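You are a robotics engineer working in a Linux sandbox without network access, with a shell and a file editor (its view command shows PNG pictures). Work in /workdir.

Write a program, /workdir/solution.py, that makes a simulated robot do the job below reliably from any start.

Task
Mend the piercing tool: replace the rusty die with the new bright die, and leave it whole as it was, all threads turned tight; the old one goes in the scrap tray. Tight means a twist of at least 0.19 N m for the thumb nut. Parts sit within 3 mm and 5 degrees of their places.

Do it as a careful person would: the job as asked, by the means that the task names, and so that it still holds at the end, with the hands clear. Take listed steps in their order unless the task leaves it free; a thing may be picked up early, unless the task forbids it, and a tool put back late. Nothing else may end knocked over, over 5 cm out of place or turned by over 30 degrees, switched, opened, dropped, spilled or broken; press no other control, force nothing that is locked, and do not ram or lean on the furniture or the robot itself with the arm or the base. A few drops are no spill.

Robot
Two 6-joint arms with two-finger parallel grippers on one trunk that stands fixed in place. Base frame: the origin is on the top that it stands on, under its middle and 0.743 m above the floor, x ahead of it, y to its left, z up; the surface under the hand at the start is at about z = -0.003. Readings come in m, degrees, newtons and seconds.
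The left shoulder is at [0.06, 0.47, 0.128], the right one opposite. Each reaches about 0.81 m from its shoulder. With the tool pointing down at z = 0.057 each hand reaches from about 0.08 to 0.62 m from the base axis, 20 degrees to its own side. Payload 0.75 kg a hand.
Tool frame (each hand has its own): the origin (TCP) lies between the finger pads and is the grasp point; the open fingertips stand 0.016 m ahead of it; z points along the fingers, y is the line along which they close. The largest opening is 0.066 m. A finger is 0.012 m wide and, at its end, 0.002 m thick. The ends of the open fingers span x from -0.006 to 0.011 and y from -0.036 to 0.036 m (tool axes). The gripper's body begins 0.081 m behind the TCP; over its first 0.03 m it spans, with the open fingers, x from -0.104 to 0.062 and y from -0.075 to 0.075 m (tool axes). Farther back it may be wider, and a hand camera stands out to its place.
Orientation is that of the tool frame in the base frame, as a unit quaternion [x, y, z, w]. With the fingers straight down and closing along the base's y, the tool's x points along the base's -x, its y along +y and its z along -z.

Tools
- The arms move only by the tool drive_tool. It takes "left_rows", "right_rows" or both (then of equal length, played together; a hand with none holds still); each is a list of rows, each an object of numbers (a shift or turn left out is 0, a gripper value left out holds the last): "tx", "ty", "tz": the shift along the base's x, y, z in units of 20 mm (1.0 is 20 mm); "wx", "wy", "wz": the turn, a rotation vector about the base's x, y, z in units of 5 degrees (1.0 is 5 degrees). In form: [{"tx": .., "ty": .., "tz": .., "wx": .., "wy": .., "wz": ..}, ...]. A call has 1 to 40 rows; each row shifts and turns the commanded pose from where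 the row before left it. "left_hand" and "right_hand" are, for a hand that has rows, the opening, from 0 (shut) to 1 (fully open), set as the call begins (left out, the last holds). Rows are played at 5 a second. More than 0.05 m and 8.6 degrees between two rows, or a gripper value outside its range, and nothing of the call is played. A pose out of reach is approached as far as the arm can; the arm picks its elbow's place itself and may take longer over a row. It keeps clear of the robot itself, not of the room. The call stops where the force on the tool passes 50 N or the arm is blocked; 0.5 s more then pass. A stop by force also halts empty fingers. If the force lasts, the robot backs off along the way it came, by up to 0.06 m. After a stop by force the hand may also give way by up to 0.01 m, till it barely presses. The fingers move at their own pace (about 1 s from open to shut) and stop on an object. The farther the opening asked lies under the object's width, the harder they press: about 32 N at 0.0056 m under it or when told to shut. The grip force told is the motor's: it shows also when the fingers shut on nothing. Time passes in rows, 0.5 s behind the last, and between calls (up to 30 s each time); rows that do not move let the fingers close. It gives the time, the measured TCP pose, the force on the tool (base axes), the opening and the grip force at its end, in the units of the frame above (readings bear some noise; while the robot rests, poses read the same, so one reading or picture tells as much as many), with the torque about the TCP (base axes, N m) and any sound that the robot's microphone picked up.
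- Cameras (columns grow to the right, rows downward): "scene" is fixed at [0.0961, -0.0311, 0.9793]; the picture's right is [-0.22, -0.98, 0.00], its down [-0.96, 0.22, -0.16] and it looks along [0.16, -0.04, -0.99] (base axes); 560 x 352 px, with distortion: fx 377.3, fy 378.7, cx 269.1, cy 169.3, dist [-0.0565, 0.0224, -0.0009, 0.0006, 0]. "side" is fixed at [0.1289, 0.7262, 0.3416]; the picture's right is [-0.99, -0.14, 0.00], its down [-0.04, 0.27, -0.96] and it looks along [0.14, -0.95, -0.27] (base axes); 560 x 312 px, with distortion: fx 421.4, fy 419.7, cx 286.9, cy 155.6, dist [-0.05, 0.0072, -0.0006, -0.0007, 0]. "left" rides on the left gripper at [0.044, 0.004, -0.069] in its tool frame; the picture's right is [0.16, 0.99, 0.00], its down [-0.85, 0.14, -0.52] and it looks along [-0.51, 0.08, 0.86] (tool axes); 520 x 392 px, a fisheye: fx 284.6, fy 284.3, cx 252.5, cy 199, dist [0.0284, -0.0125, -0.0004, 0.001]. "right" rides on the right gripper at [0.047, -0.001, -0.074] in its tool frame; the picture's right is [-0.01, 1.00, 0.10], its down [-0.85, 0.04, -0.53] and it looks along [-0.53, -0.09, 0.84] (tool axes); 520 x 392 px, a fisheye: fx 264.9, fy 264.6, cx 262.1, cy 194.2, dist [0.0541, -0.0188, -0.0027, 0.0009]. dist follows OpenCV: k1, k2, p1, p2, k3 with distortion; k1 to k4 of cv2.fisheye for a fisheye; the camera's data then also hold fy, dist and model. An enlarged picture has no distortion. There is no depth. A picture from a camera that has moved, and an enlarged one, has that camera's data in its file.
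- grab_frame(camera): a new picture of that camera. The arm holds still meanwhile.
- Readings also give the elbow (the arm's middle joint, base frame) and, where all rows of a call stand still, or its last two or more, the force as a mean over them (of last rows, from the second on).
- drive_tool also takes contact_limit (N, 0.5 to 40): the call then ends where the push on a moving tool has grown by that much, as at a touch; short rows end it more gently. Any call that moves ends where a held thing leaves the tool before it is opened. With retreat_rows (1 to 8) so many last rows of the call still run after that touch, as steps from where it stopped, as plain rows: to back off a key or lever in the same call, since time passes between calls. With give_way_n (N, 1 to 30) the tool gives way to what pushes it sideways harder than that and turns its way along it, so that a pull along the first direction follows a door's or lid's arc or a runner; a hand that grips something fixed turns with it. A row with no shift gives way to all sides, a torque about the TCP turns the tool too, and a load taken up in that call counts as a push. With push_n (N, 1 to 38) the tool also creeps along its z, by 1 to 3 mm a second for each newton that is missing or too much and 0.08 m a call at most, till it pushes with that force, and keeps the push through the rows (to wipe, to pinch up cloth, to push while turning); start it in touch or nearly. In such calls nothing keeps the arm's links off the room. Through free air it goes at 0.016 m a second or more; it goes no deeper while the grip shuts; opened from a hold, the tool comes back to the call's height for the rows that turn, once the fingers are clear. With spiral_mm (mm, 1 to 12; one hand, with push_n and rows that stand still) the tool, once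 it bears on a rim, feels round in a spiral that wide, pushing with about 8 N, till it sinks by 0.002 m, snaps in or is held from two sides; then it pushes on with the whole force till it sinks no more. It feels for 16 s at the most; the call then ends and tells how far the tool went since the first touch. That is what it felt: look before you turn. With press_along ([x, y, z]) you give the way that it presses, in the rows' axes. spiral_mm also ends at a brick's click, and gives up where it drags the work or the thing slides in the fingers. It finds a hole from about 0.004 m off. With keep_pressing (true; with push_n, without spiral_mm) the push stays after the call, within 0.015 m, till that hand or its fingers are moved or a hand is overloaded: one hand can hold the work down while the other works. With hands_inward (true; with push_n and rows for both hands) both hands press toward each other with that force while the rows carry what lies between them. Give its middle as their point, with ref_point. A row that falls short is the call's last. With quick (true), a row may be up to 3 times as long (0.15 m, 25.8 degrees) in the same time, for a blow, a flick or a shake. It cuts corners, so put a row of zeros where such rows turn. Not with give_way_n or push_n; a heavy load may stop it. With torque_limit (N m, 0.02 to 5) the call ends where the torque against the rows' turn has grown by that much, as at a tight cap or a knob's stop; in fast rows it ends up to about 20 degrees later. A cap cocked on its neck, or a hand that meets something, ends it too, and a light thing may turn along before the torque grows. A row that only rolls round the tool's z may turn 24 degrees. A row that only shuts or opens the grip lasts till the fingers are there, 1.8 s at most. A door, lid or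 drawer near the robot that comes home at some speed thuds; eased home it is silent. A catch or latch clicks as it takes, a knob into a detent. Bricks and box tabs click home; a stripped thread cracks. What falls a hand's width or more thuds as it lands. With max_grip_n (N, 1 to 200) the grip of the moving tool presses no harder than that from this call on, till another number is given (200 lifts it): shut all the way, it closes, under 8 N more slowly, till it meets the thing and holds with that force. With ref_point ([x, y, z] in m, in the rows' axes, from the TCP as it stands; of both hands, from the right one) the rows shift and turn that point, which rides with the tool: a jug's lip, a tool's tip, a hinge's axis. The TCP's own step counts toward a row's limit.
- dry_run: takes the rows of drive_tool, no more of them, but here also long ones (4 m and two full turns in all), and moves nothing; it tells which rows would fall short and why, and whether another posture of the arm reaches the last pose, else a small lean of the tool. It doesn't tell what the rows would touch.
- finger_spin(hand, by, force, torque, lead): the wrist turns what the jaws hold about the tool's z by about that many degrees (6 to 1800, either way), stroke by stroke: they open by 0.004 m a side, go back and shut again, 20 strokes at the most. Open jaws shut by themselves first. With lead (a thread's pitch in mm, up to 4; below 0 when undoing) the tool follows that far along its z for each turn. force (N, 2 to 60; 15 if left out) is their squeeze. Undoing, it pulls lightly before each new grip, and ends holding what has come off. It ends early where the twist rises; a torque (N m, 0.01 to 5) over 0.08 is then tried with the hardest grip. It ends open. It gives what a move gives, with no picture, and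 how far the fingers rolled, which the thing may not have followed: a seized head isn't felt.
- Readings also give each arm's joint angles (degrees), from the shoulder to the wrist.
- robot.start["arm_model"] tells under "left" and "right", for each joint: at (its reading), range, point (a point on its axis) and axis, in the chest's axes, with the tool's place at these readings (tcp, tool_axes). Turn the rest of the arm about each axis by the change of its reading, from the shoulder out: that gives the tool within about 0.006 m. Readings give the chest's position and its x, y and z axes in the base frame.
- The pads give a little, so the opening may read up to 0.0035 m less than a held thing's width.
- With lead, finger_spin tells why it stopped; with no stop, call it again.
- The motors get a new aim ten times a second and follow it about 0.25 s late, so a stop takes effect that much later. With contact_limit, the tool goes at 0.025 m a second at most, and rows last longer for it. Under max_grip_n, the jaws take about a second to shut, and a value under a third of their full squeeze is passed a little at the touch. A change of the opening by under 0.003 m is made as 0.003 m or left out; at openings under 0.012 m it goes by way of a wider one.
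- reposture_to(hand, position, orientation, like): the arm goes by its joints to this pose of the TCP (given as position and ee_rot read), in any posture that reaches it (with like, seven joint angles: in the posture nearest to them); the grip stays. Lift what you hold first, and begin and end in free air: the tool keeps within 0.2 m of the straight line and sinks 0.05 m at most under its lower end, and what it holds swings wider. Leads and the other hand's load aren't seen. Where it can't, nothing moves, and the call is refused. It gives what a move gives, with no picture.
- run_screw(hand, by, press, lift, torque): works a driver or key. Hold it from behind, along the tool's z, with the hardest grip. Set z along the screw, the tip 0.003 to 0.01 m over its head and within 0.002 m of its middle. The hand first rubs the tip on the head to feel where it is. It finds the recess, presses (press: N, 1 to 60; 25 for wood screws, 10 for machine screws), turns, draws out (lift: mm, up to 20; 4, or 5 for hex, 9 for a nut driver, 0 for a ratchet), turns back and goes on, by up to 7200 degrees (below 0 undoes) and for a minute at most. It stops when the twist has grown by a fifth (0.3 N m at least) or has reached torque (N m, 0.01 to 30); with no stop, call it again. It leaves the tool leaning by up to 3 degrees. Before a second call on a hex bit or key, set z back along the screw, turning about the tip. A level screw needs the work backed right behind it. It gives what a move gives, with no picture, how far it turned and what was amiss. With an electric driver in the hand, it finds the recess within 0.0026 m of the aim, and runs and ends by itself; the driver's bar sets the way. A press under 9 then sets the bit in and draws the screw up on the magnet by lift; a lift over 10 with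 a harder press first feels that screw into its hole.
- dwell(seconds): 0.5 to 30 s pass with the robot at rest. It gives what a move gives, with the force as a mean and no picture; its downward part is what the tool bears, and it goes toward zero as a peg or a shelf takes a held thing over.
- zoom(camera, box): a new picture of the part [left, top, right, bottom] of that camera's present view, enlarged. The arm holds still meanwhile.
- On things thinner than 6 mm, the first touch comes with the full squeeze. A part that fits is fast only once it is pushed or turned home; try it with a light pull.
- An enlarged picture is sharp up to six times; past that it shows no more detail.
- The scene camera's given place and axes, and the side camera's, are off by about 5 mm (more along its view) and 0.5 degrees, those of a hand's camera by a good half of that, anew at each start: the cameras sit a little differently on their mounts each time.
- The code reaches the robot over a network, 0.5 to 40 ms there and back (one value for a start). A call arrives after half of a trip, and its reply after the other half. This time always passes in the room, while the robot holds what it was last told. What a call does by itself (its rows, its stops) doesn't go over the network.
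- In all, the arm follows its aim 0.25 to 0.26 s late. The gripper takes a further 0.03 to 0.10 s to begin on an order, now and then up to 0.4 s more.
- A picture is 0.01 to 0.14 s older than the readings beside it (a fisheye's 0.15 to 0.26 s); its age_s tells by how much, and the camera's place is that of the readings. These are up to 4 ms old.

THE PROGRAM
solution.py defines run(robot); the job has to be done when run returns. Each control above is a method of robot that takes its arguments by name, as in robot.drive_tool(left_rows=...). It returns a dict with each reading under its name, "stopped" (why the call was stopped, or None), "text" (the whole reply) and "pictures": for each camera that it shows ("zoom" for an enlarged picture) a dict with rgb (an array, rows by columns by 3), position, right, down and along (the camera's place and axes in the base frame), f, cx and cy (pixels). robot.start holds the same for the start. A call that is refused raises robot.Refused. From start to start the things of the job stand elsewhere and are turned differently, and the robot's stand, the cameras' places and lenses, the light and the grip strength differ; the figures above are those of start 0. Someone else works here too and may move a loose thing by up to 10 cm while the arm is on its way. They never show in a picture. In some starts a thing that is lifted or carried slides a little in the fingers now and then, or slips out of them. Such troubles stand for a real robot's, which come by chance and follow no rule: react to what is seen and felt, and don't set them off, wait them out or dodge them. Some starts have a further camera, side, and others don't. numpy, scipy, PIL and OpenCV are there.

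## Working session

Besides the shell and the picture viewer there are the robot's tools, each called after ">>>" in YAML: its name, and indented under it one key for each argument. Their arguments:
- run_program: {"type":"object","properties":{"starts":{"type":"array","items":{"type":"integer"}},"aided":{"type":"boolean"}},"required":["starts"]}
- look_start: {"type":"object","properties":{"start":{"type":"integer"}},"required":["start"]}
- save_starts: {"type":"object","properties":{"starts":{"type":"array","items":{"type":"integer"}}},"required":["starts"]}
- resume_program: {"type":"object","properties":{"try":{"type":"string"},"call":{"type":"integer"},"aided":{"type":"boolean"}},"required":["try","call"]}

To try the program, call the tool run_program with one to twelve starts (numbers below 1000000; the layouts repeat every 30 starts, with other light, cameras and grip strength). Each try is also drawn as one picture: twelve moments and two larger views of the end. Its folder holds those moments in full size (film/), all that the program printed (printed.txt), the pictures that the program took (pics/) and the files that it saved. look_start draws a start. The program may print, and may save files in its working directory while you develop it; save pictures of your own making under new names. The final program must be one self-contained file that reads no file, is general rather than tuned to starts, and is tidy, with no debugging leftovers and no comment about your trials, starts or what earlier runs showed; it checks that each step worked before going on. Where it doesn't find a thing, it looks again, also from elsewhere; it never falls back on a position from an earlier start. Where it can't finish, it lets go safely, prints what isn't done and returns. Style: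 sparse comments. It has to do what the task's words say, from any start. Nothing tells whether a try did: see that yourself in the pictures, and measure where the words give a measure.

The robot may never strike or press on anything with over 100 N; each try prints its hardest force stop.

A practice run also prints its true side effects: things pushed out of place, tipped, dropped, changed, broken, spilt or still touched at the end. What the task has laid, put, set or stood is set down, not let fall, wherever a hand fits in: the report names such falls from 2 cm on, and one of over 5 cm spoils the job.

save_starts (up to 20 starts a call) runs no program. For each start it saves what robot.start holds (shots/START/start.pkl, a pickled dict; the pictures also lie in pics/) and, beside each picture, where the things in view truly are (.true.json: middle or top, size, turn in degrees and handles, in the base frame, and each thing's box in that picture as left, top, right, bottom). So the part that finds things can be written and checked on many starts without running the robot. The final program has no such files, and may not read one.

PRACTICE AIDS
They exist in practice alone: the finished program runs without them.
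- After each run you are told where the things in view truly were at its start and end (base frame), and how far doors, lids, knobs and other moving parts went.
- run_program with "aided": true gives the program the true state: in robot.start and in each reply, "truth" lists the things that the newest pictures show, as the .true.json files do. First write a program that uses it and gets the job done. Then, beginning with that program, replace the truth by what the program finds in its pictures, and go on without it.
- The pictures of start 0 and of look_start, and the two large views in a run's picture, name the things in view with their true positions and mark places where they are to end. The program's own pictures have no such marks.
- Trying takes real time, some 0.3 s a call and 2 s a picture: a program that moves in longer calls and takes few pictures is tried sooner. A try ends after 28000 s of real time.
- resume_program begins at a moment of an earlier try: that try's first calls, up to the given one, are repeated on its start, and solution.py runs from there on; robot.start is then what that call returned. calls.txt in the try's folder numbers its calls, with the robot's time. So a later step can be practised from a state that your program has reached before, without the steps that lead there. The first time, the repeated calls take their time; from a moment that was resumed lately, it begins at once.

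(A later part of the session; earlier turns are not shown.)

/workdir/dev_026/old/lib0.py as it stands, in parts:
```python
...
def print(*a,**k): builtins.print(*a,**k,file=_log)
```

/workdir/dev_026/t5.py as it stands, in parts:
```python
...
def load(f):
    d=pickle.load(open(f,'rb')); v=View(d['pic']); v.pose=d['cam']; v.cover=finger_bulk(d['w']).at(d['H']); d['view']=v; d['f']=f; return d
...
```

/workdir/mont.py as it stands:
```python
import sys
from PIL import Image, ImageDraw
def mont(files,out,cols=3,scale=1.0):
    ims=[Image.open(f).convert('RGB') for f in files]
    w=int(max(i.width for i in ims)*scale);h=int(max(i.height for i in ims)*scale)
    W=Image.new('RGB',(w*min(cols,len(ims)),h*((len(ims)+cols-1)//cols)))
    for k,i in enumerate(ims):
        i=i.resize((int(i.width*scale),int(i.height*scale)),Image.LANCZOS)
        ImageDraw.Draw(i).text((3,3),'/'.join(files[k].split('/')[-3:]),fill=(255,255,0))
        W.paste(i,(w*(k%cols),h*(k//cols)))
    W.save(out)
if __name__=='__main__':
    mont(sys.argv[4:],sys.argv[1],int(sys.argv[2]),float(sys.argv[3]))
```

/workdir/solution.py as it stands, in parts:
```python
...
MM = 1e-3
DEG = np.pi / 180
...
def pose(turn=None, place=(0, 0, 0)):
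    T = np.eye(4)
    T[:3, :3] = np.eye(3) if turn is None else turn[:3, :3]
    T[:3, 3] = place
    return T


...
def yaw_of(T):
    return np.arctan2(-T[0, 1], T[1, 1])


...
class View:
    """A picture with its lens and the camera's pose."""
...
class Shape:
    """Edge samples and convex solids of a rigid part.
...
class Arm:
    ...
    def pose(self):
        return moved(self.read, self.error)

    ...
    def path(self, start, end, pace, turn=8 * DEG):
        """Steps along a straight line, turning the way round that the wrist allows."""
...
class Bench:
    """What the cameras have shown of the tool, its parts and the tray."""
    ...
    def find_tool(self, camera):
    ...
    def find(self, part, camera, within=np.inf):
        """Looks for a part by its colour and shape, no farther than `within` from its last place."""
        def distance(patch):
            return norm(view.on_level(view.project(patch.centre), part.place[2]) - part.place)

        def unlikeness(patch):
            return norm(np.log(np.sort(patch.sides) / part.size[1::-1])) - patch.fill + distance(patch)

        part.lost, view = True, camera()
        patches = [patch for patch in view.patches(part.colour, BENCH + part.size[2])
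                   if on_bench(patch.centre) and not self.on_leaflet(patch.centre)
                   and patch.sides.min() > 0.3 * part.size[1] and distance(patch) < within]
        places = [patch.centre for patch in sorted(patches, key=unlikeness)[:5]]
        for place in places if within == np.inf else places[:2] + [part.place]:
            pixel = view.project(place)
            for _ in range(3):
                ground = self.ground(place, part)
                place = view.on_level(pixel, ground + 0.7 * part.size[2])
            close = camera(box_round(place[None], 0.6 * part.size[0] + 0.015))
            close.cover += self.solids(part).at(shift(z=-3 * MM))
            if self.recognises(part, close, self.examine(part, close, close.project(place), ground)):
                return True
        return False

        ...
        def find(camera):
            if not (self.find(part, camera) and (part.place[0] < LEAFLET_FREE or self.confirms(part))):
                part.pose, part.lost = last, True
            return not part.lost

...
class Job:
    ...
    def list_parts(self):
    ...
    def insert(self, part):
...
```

>>> run_program:
  starts: [234,235,236,237,238,239,300,331,362,393,424,455]

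```text
start 234: the program ran to its end; ended at 679 s after 658 calls; force stops 0; side effects: none; picture: runs/041_start234/film.png
truly, at the start (base frame, m): bright die middle [0.378, -0.243, 0.002], turned -110.0 degrees; stripper plate middle [0.321, -0.123, 0.036], turned -91.0 degrees; thumb nut middle [0.322, -0.081, 0.051], turned -91.0 degrees; thumb nut middle [0.32, -0.166, 0.051], turned -91.0 degrees; rusty die middle [0.321, -0.123, 0.02], turned -91.0 degrees; scrap tray top [0.38, 0.126, -0.004], turned -67.0 degrees; scrap tray middle [0.38, 0.126, 0.006], turned -67.0 degrees; tool leaflet middle [0.614, -0.235, 0.122], turned -78.0 degrees
truly, at the end (base frame, m): bright die middle [0.321, -0.123, 0.02], turned -91.0 degrees; stripper plate middle [0.322, -0.123, 0.036], turned -91.0 degrees; thumb nut middle [0.322, -0.081, 0.051], turned 171.0 degrees; thumb nut middle [0.32, -0.166, 0.051], turned 155.0 degrees; rusty die middle [0.378, 0.117, 0.005], turned -118.0 degrees; scrap tray top [0.38, 0.126, -0.004], turned -67.0 degrees; scrap tray middle [0.38, 0.126, 0.006], turned -67.0 degrees
Done: the bright die is fitted, both nuts are tight and the rusty die is in the scrap tray.

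start 235: the program ran to its end; ended at 667 s after 657 calls; force stops 0; side effects: none; picture: runs/041_start235/film.png
truly, at the start (base frame, m): bright die middle [0.305, -0.415, 0.01], turned -137.0 degrees; stripper plate middle [0.308, -0.174, 0.039], turned -91.0 degrees; thumb nut middle [0.308, -0.134, 0.052], turned -91.0 degrees; thumb nut middle [0.308, -0.213, 0.052], turned -91.0 degrees; rusty die middle [0.308, -0.174, 0.024], turned -91.0 degrees; scrap tray top [0.363, 0.035, 0.001], turned -66.0 degrees; die bench bin middle [0.654, 0.412, 0.027], turned -106.0 degrees; tool leaflet middle [0.617, -0.196, 0.122], turned -109.0 degrees
truly, at the end (base frame, m): bright die middle [0.308, -0.173, 0.024], turned -91.0 degrees; stripper plate middle [0.308, -0.173, 0.039], turned -91.0 degrees; thumb nut middle [0.308, -0.134, 0.052], turned -58.0 degrees; thumb nut middle [0.308, -0.213, 0.052], turned -71.0 degrees; rusty die middle [0.373, 0.011, 0.01], turned -124.0 degrees; scrap tray top [0.364, 0.036, 0.001], turned -66.0 degrees
Done: the bright die is fitted, both nuts are tight and the rusty die is in the scrap tray.

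start 236: the program ran to its end; ended at 779 s after 729 calls; force stops 0; side effects: none; picture: runs/041_start236/film.png
truly, at the start (base frame, m): bright die middle [0.192, -0.066, 0.004], turned 102.0 degrees; stripper plate middle [0.299, -0.145, 0.038], turned -88.0 degrees; thumb nut middle [0.298, -0.104, 0.053], turned -82.0 degrees; thumb nut middle [0.301, -0.186, 0.051], turned -88.0 degrees; rusty die middle [0.299, -0.145, 0.022], turned -88.0 degrees; scrap tray top [0.252, 0.118, -0.002], turned -59.0 degrees; scrap tray middle [0.252, 0.118, 0.009], turned -59.0 degrees; tool leaflet middle [0.613, -0.184, 0.13], turned -85.0 degrees
truly, at the end (base frame, m): bright die middle [0.3, -0.145, 0.022], turned -88.0 degrees; stripper plate middle [0.3, -0.145, 0.038], turned -87.0 degrees; thumb nut middle [0.298, -0.104, 0.051], turned 135.0 degrees; thumb nut middle [0.301, -0.186, 0.051], turned 77.0 degrees; rusty die middle [0.259, 0.1, 0.008], turned -111.0 degrees; scrap tray top [0.252, 0.118, -0.002], turned -59.0 degrees; scrap tray middle [0.252, 0.118, 0.009], turned -59.0 degrees
Done: the bright die is fitted, both nuts are tight and the rusty die is in the scrap tray.

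start 237: the simulator could not run this start; take another

start 238: the program ran to its end; ended at 1398 s after 713 calls; force stops 0; side effects: none; picture: runs/041_start238/film.png
truly, at the start (base frame, m): bright die middle [0.052, -0.272, 0.008], turned -157.0 degrees; stripper plate middle [0.259, -0.211, 0.043], turned -96.0 degrees; thumb nut middle [0.263, -0.168, 0.057], turned -96.0 degrees; thumb nut middle [0.254, -0.253, 0.058], turned -125.0 degrees; rusty die middle [0.259, -0.211, 0.027], turned -96.0 degrees; scrap tray top [0.162, -0.087, 0.002], turned -104.0 degrees; tool leaflet middle [0.492, -0.282, 0.134], turned -86.0 degrees; die bench bin middle [0.684, 0.307, 0.026], turned -62.0 degrees
truly, at the end (base frame, m): bright die middle [0.052, -0.272, 0.008], turned -157.0 degrees; stripper plate middle [0.23, -0.28, 0.029], turned 173.0 degrees; thumb nut middle [0.315, -0.217, 0.031], turned -71.0 degrees; thumb nut middle [0.307, -0.25, 0.031], turned -52.0 degrees; rusty die middle [0.161, -0.106, 0.012], turned -105.0 degrees; scrap tray top [0.162, -0.087, 0.002], turned -104.0 degrees; tool leaflet middle [0.605, -0.288, 0.134], turned -92.0 degrees
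Stopped: the bright die is not where it was. Not done: fitting the bright die; putting back the stripper plate; tightening the thumb nuts; the last check.

start 239: the program ran to its end; ended at 782 s after 749 calls; force stops 0; side effects: none; picture: runs/041_start239/film.png
truly, at the start (base frame, m): bright die middle [0.067, -0.258, 0.005], turned 115.0 degrees; stripper plate middle [0.227, -0.031, 0.039], turned -94.0 degrees; thumb nut middle [0.23, 0.011, 0.055], turned -83.0 degrees; thumb nut middle [0.223, -0.074, 0.055], turned -9.0 degrees; rusty die middle [0.227, -0.031, 0.023], turned -94.0 degrees; scrap tray top [0.214, 0.178, -0.001], turned -93.0 degrees; tool leaflet middle [0.443, -0.128, 0.126], turned -85.0 degrees; scrap tray middle [0.214, 0.178, 0.011], turned -93.0 degrees
truly, at the end (base frame, m): bright die middle [0.227, -0.031, 0.023], turned -94.0 degrees; stripper plate middle [0.227, -0.031, 0.039], turned -94.0 degrees; thumb nut middle [0.23, 0.011, 0.054], turned 34.0 degrees; thumb nut middle [0.223, -0.074, 0.054], turned 139.0 degrees; rusty die middle [0.214, 0.175, 0.009], turned -103.0 degrees; scrap tray top [0.214, 0.178, -0.001], turned -93.0 degrees; scrap tray middle [0.214, 0.178, 0.011], turned -93.0 degrees; tool leaflet middle [0.443, -0.128, 0.126], turned -85.0 degrees
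Done: the bright die is fitted, both nuts are tight and the rusty die is in the scrap tray.

start 300: the program ran to its end; ended at 742 s after 686 calls; force stops 0; side effects: none; picture: runs/041_start300/film.png
truly, at the start (base frame, m): bright die middle [0.409, -0.205, 0.006], turned 168.0 degrees; stripper plate middle [0.293, -0.108, 0.039], turned -94.0 degrees; thumb nut middle [0.296, -0.068, 0.052], turned -94.0 degrees; thumb nut middle [0.29, -0.147, 0.054], turned 5.0 degrees; rusty die middle [0.293, -0.108, 0.024], turned -94.0 degrees; scrap tray top [0.233, 0.076, 0.001], turned -131.0 degrees; scrap tray middle [0.233, 0.076, 0.012], turned -131.0 degrees; tool leaflet middle [0.607, -0.159, 0.138], turned -101.0 degrees
truly, at the end (base frame, m): bright die middle [0.294, -0.107, 0.024], turned -94.0 degrees; stripper plate middle [0.293, -0.108, 0.039], turned -95.0 degrees; thumb nut middle [0.296, -0.068, 0.052], turned -32.0 degrees; thumb nut middle [0.29, -0.147, 0.052], turned 110.0 degrees; rusty die middle [0.22, 0.061, 0.01], turned -106.0 degrees; scrap tray top [0.234, 0.077, 0.001], turned -131.0 degrees
Done: the bright die is fitted, both nuts are tight and the rusty die is in the scrap tray.

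start 331: the program ran to its end; ended at 673 s after 662 calls; force stops 0; side effects: none; picture: runs/041_start331/film.png
truly, at the start (base frame, m): bright die middle [0.079, -0.162, 0.01], turned 88.0 degrees; stripper plate middle [0.228, -0.171, 0.045], turned -95.0 degrees; thumb nut middle [0.232, -0.129, 0.06], turned 67.0 degrees; thumb nut middle [0.224, -0.213, 0.06], turned -45.0 degrees; rusty die middle [0.228, -0.171, 0.029], turned -95.0 degrees; scrap tray top [0.145, 0.055, 0.004], turned -89.0 degrees; tool leaflet middle [0.545, -0.219, 0.143], turned -98.0 degrees; die bench bin middle [0.618, 0.376, 0.029], turned -116.0 degrees
truly, at the end (base frame, m): bright die middle [0.228, -0.171, 0.029], turned -95.0 degrees; stripper plate middle [0.227, -0.171, 0.045], turned -95.0 degrees; thumb nut middle [0.232, -0.129, 0.059], turned 24.0 degrees; thumb nut middle [0.224, -0.213, 0.059], turned -58.0 degrees; rusty die middle [0.146, 0.039, 0.014], turned -101.0 degrees; scrap tray top [0.145, 0.055, 0.004], turned -89.0 degrees; tool leaflet middle [0.545, -0.219, 0.143], turned -98.0 degrees
Done: the bright die is fitted, both nuts are tight and the rusty die is in the scrap tray.

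start 362: the program ran to its end; ended at 901 s after 851 calls; force stops 0; side effects: none; picture: runs/041_start362/film.png
truly, at the start (base frame, m): bright die middle [0.164, -0.032, 0.007], turned -46.0 degrees; stripper plate middle [0.233, -0.061, 0.039], turned -96.0 degrees; thumb nut middle [0.238, -0.021, 0.053], turned -96.0 degrees; thumb nut middle [0.229, -0.101, 0.053], turned 107.0 degrees; rusty die middle [0.233, -0.061, 0.024], turned -96.0 degrees; scrap tray top [0.129, 0.149, 0.001], turned -95.0 degrees; tool leaflet middle [0.522, -0.206, 0.128], turned -115.0 degrees; scrap tray middle [0.129, 0.149, 0.012], turned -95.0 degrees
truly, at the end (base frame, m): bright die middle [0.233, -0.061, 0.024], turned -96.0 degrees; stripper plate middle [0.234, -0.06, 0.039], turned -96.0 degrees; thumb nut middle [0.238, -0.021, 0.053], turned 109.0 degrees; thumb nut middle [0.229, -0.101, 0.053], turned -70.0 degrees; rusty die middle [0.131, 0.176, 0.01], turned -97.0 degrees; scrap tray top [0.13, 0.154, 0.001], turned -95.0 degrees; tool leaflet middle [0.522, -0.206, 0.128], turned -115.0 degrees; scrap tray middle [0.13, 0.154, 0.012], turned -95.0 degrees
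Done: the bright die is fitted, both nuts are tight and the rusty die is in the scrap tray.

start 393: the program ran to its end; ended at 768 s after 761 calls; force stops 0; side effects: none; picture: runs/041_start393/film.png
truly, at the start (base frame, m): bright die middle [0.203, -0.408, 0.005], turned 135.0 degrees; stripper plate middle [0.205, -0.084, 0.04], turned -87.0 degrees; thumb nut middle [0.203, -0.042, 0.054], turned -87.0 degrees; thumb nut middle [0.208, -0.126, 0.054], turned -87.0 degrees; rusty die middle [0.205, -0.084, 0.024], turned -87.0 degrees; scrap tray top [0.196, 0.193, -0.001], turned -83.0 degrees; tool leaflet middle [0.46, -0.182, 0.119], turned -90.0 degrees; die bench bin middle [0.523, 0.517, 0.027], turned -24.0 degrees; scrap tray middle [0.196, 0.193, 0.011], turned -83.0 degrees; boxed wall switch middle [0.77, 0.306, 0.091], turned 44.0 degrees
truly, at the end (base frame, m): bright die middle [0.206, -0.083, 0.024], turned -86.0 degrees; stripper plate middle [0.206, -0.083, 0.04], turned -86.0 degrees; thumb nut middle [0.203, -0.042, 0.054], turned 13.0 degrees; thumb nut middle [0.208, -0.126, 0.054], turned 10.0 degrees; rusty die middle [0.193, 0.18, 0.009], turned -103.0 degrees; scrap tray top [0.196, 0.193, -0.001], turned -83.0 degrees; scrap tray middle [0.196, 0.193, 0.011], turned -83.0 degrees; die bench bin middle [0.523, 0.517, 0.027], turned -24.0 degrees; tool leaflet middle [0.46, -0.182, 0.119], turned -90.0 degrees
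Done: the bright die is fitted, both nuts are tight and the rusty die is in the scrap tray.

start 424: the program ran to its end; ended at 764 s after 725 calls; force stops 0; side effects: none; picture: runs/041_start424/film.png
truly, at the start (base frame, m): bright die middle [0.122, -0.12, 0.002], turned 174.0 degrees; stripper plate middle [0.254, -0.173, 0.036], turned -96.0 degrees; thumb nut middle [0.259, -0.13, 0.052], turned 45.0 degrees; thumb nut middle [0.249, -0.215, 0.051], turned -96.0 degrees; rusty die middle [0.254, -0.173, 0.02], turned -96.0 degrees; scrap tray top [0.31, 0.07, -0.004], turned -100.0 degrees; tool leaflet middle [0.574, -0.177, 0.116], turned -98.0 degrees; die bench bin middle [0.658, 0.402, 0.02], turned -108.0 degrees
truly, at the end (base frame, m): bright die middle [0.254, -0.173, 0.02], turned -96.0 degrees; stripper plate middle [0.255, -0.173, 0.036], turned -96.0 degrees; thumb nut middle [0.259, -0.13, 0.051], turned -20.0 degrees; thumb nut middle [0.249, -0.215, 0.051], turned 111.0 degrees; rusty die middle [0.309, 0.062, 0.005], turned -115.0 degrees; scrap tray top [0.31, 0.07, -0.004], turned -100.0 degrees
Done: the bright die is fitted, both nuts are tight and the rusty die is in the scrap tray.

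start 455: the program ran to its end; ended at 668 s after 647 calls; force stops 0; side effects: none; picture: runs/041_start455/film.png
truly, at the start (base frame, m): bright die middle [0.204, -0.331, 0.003], turned 104.0 degrees; stripper plate middle [0.287, -0.143, 0.037], turned -86.0 degrees; thumb nut middle [0.284, -0.101, 0.053], turned -38.0 degrees; thumb nut middle [0.29, -0.185, 0.053], turned 113.0 degrees; rusty die middle [0.287, -0.143, 0.022], turned -86.0 degrees; scrap tray top [0.26, 0.074, -0.003], turned -81.0 degrees; die bench bin middle [0.563, 0.451, 0.022], turned -74.0 degrees; tool leaflet middle [0.556, -0.178, 0.133], turned -69.0 degrees
truly, at the end (base frame, m): bright die middle [0.287, -0.143, 0.022], turned -86.0 degrees; stripper plate middle [0.287, -0.143, 0.037], turned -86.0 degrees; thumb nut middle [0.284, -0.101, 0.051], turned 33.0 degrees; thumb nut middle [0.29, -0.185, 0.051], turned 178.0 degrees; rusty die middle [0.264, 0.059, 0.007], turned -110.0 degrees; scrap tray top [0.26, 0.074, -0.003], turned -81.0 degrees; die bench bin middle [0.563, 0.451, 0.022], turned -74.0 degrees; tool leaflet middle [0.556, -0.178, 0.133], turned -69.0 degrees
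Done: the bright die is fitted, both nuts are tight and the rusty die is in the scrap tray.
```

View /workdir/runs/041_start238/film.png

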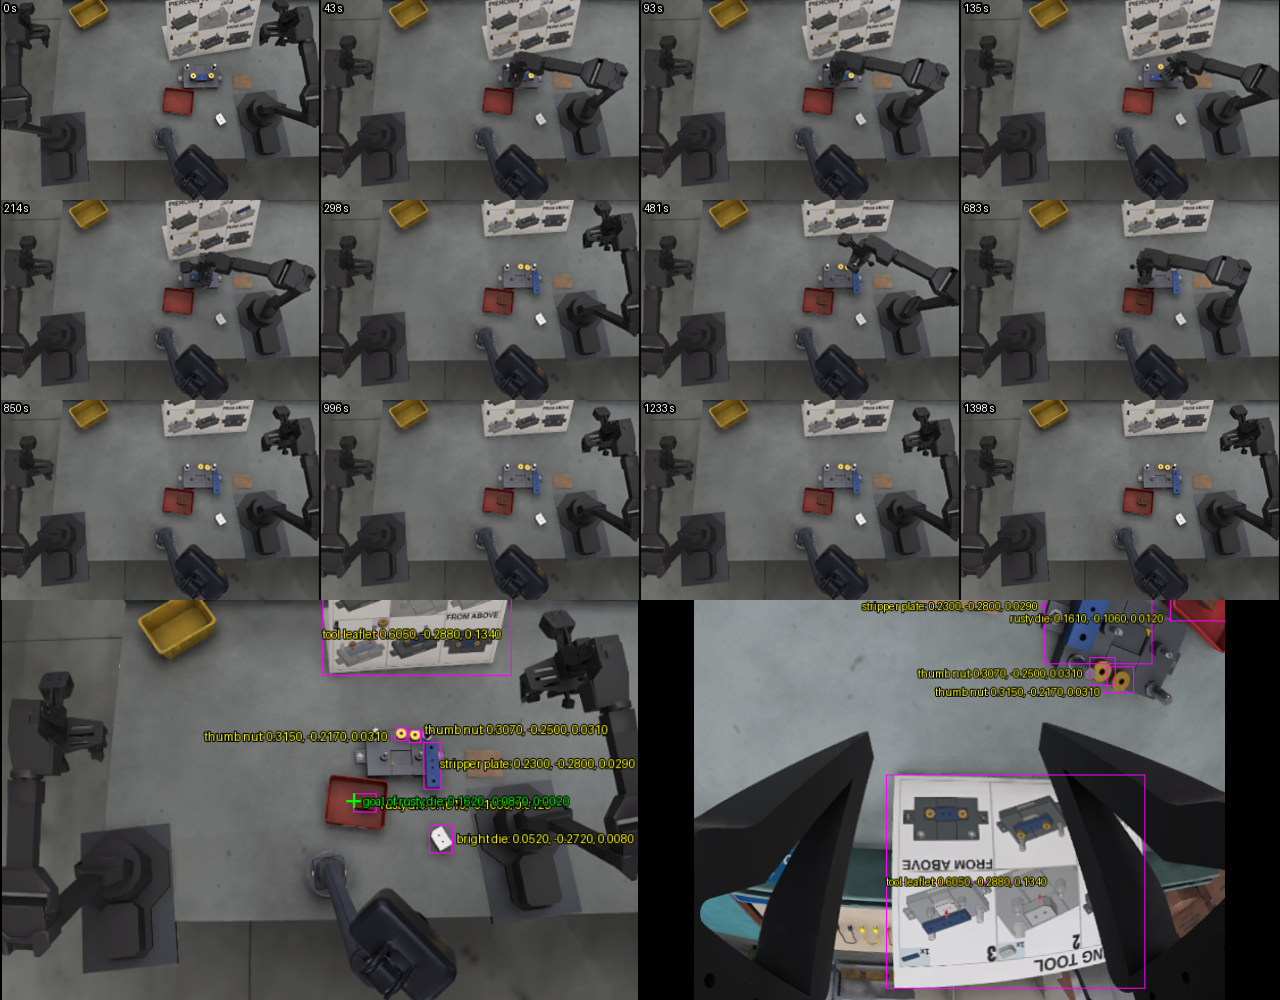

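```bash
cd /workdir && ls runs/041_start238/pics/*zoom*.png | wc -l; python3 mont.py m1.png 4 0.65 $(ls runs/041_start238/pics/*zoom*.png | sed -n 1,12p); python3 mont.py m2.png 8 0.33 $(ls runs/041_start238/pics/*zoom*.png | sed -n 46,101p)
```

```text
304
```

View /workdir/m1.png

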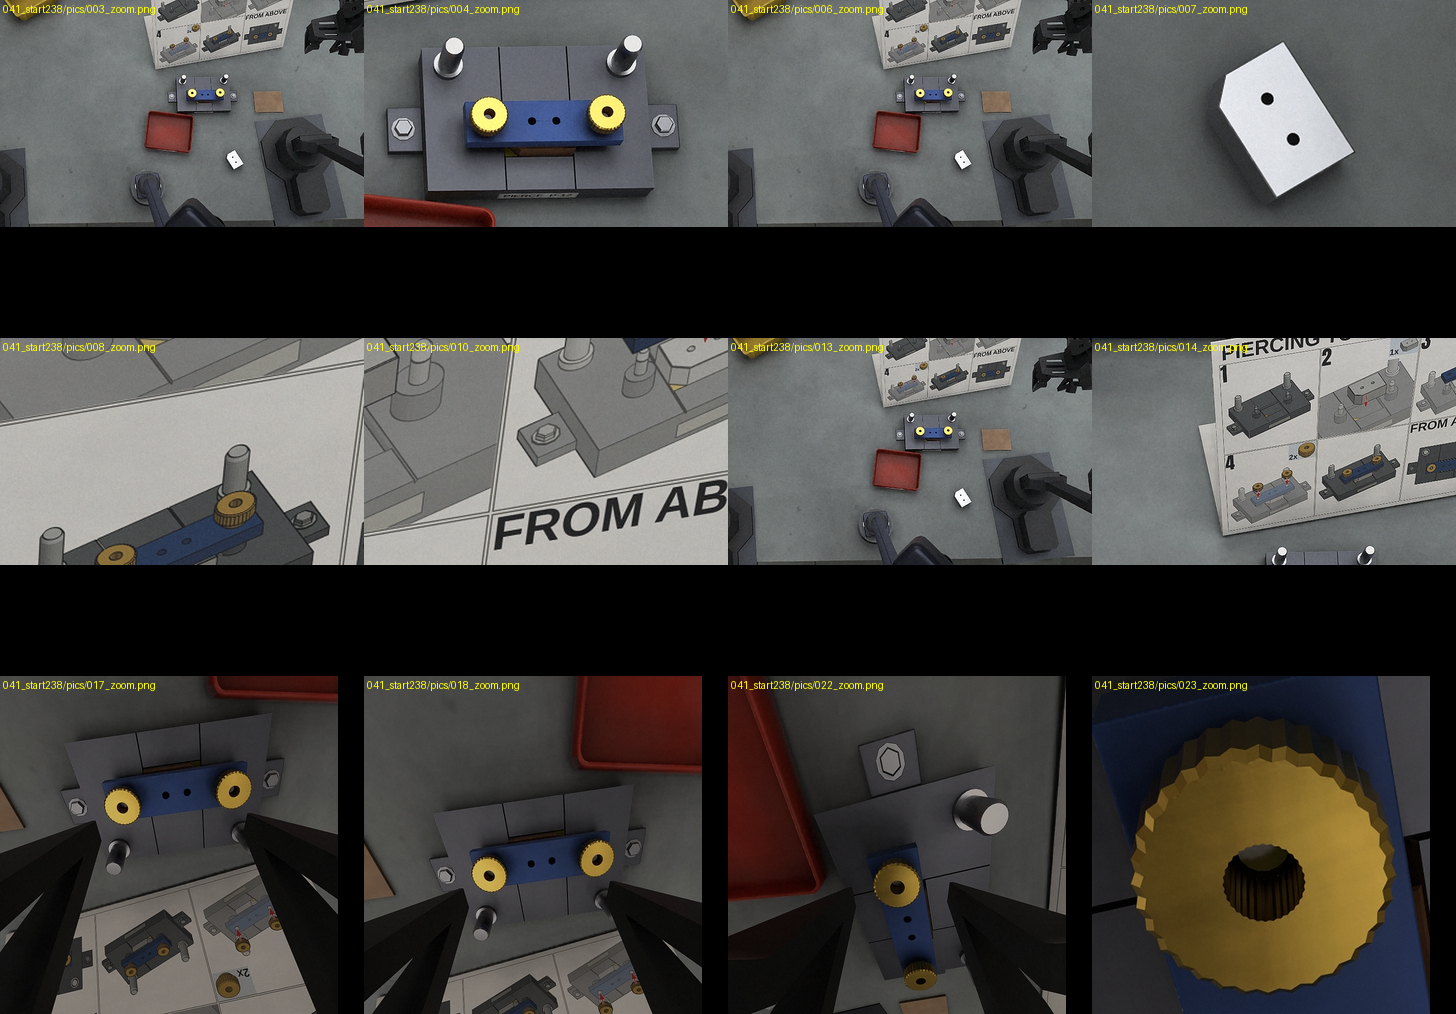

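View /workdir/m2.png

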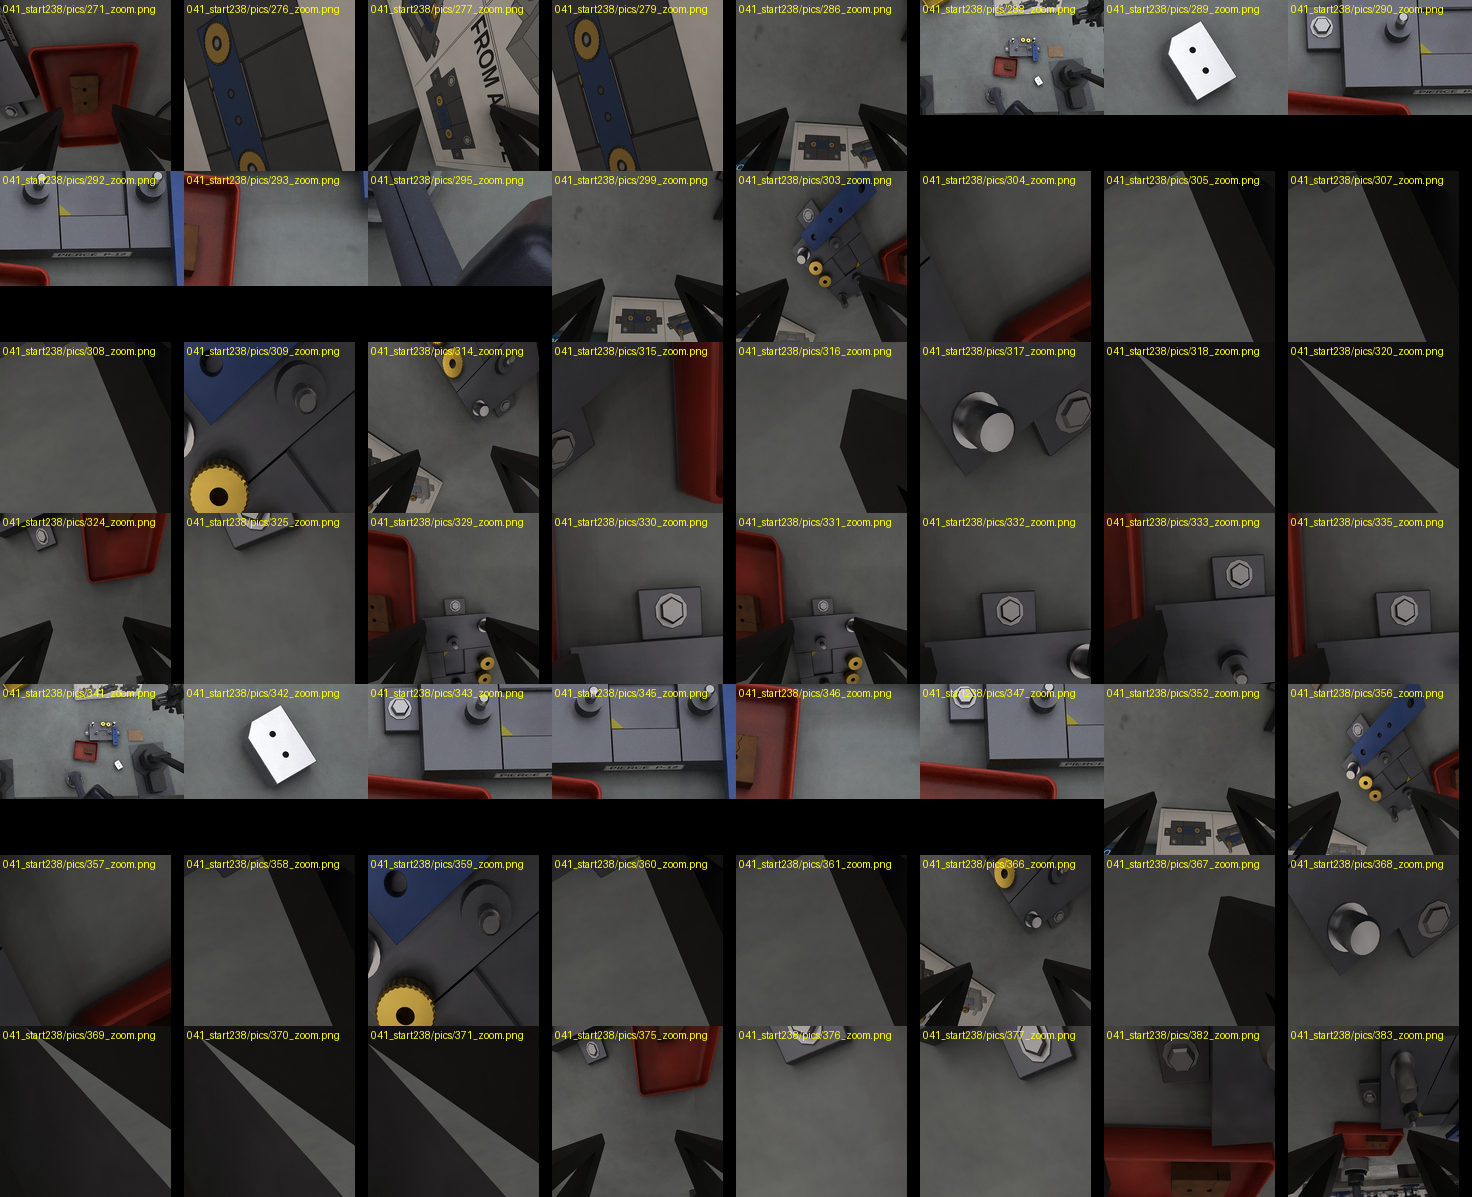

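```bash
cd /workdir && cat > /tmp/r238.py <<'E'
import sys,json,pickle
sys.path.insert(0,'/workdir')
import numpy as np
from PIL import Image
import solution as S
from solution import *
np.set_printoptions(precision=3,suppress=True,linewidth=200)
def V(n,d='runs/041_start238'):
    j=json.load(open(f'{d}/pics/{n:03d}_zoom.json')); j['rgb']=np.array(Image.open(f'{d}/pics/{n:03d}_zoom.png').convert('RGB')); return View(j)
b=Bench.__new__(Bench); b.tool=b.tray=b.held=b.in_hand=None; b.unit,b.base,b.parts,b.drawings=MM,Shape(),[],[]
it=iter([3,4]); print(b.find_tool(lambda p=None:V(next(it))), b.unit, b.tool[:3,3])
j=Job.__new__(Job); j.bench=b; j.list_parts()
_m=S.match
def m(view,shape,guesses,fr,span):
    g=list(guesses); F=_m(view,shape,g,fr,span)
    print('  match',len(g),F and ('%.2f n%d w%.2f tilt %.1f'%(F.share,len(F.weights),F.weights.mean(),np.arccos(F.pose[2,2])/DEG),F.pose[:3,3],yaw_of(F.pose)/DEG)); return F
S.match=m
_r=Bench.recognises
def r(s,part,view,fit):
    x=_r(s,part,view,fit); print('recognises',x,fit and fit.share); return x
Bench.recognises=r
for seq in ([6,7,8,10],[288,289],[341,342]):
    it=iter(seq)
    try: print(b.find(j.bright,lambda p=None:V(next(it))), j.bright.place)
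    except (StopIteration,RuntimeError): print('end')
print(V(7).pose, V(7).focal)
E
python3 /tmp/r238.py
```

```text
True 0.001057595280233475 [ 0.25  -0.214 -0.004]
  match 59 ('0.83 n243 w0.69 tilt 2.1', array([ 0.044, -0.276, -0.009]), np.float64(-156.79024789219383))
  match 539 ('0.94 n195 w0.76 tilt 30.9', array([ 0.048, -0.286, -0.005]), np.float64(-156.9721789017213))
  match 1 ('0.84 n217 w0.69 tilt 34.4', array([ 0.049, -0.287, -0.005]), np.float64(-157.59396973673773))
  match 1 ('0.71 n231 w0.58 tilt 34.2', array([ 0.049, -0.287, -0.005]), np.float64(22.571923813144018))
  match 1 ('0.71 n231 w0.58 tilt 145.7', array([ 0.044, -0.277,  0.01 ]), np.float64(22.548505125646855))
  match 1 ('0.72 n218 w0.58 tilt 145.4', array([ 0.044, -0.277,  0.011]), np.float64(-157.61642658845946))
recognises False None
  match 59 ('0.23 n225 w0.23 tilt 7.6', array([ 0.474, -0.335, -0.003]), np.float64(108.77082225852543))
  match 539 ('0.17 n244 w0.27 tilt 153.7', array([ 0.483, -0.323,  0.023]), np.float64(-176.4912632734728))
  match 1 ('0.20 n227 w0.21 tilt 7.7', array([ 0.474, -0.336, -0.003]), np.float64(108.2442220768582))
  match 1 ('0.17 n243 w0.19 tilt 8.9', array([ 0.475, -0.336, -0.004]), np.float64(-70.65650152194311))
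  match 1 ('0.23 n189 w0.25 tilt 166.6', array([ 0.462, -0.323,  0.018]), np.float64(-69.41908237323206))
  match 1 ('0.19 n242 w0.20 tilt 172.6', array([ 0.471, -0.335,  0.017]), np.float64(108.6280662522892))
recognises False 0.20433751270755676
  match 59 ('0.23 n248 w0.37 tilt 11.5', array([ 0.546, -0.429, -0.002]), np.float64(-15.607531330553165))
  match 539 ('0.54 n213 w0.42 tilt 98.8', array([ 0.533, -0.423,  0.015]), np.float64(-5.413676881122268))
  match 1 ('0.66 n238 w0.52 tilt 100.7', array([ 0.537, -0.425,  0.015]), np.float64(24.213032424193305))
  match 1 ('0.68 n236 w0.52 tilt 79.0', array([ 0.541, -0.407,  0.009]), np.float64(-177.88792249990124))
  match 1 ('0.71 n220 w0.56 tilt 79.6', array([ 0.541, -0.406,  0.012]), np.float64(16.877210533624766))
  match 1 ('0.68 n241 w0.53 tilt 100.6', array([ 0.538, -0.425,  0.015]), np.float64(179.30884579366494))
recognises True 0.7136363636363636
True [ 0.538 -0.415  0.014]
  match 59 ('0.84 n244 w0.70 tilt 2.1', array([ 0.044, -0.276, -0.009]), np.float64(-156.74582833413868))
  match 539 ('0.91 n195 w0.75 tilt 29.9', array([ 0.048, -0.285, -0.005]), np.float64(-157.00154416869992))
  match 1 ('0.84 n217 w0.69 tilt 34.4', array([ 0.049, -0.287, -0.005]), np.float64(-157.6524399102239))
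  match 1 ('0.71 n230 w0.58 tilt 34.3', array([ 0.049, -0.287, -0.005]), np.float64(22.4535623275845))
  match 1 ('0.72 n248 w0.60 tilt 145.7', array([ 0.044, -0.277,  0.01 ]), np.float64(22.605495001322648))
  match 1 ('0.72 n218 w0.58 tilt 145.4', array([ 0.044, -0.277,  0.012]), np.float64(-157.83628385323024))
recognises False None
end
  match 59 ('0.81 n243 w0.69 tilt 2.1', array([ 0.044, -0.276, -0.008]), np.float64(-156.77897259209732))
  match 539 ('0.92 n195 w0.75 tilt 29.9', array([ 0.048, -0.285, -0.005]), np.float64(-157.04335546093253))
  match 1 ('0.84 n217 w0.69 tilt 34.4', array([ 0.049, -0.287, -0.005]), np.float64(-157.643483211231))
  match 1 ('0.71 n231 w0.58 tilt 34.2', array([ 0.049, -0.287, -0.005]), np.float64(22.512650007175697))
  match 1 ('0.73 n248 w0.59 tilt 145.9', array([ 0.044, -0.277,  0.01 ]), np.float64(22.605543677215213))
  match 1 ('0.72 n217 w0.58 tilt 145.4', array([ 0.044, -0.277,  0.012]), np.float64(-157.65647515898087))
recognises False None
end
[[-0.118 -0.965  0.233 -0.115]
 [-0.993  0.115 -0.028  0.052]
 [ 0.    -0.235 -0.972  1.162]
 [ 0.     0.     0.     1.   ]] [4749.3 4749.3]
```

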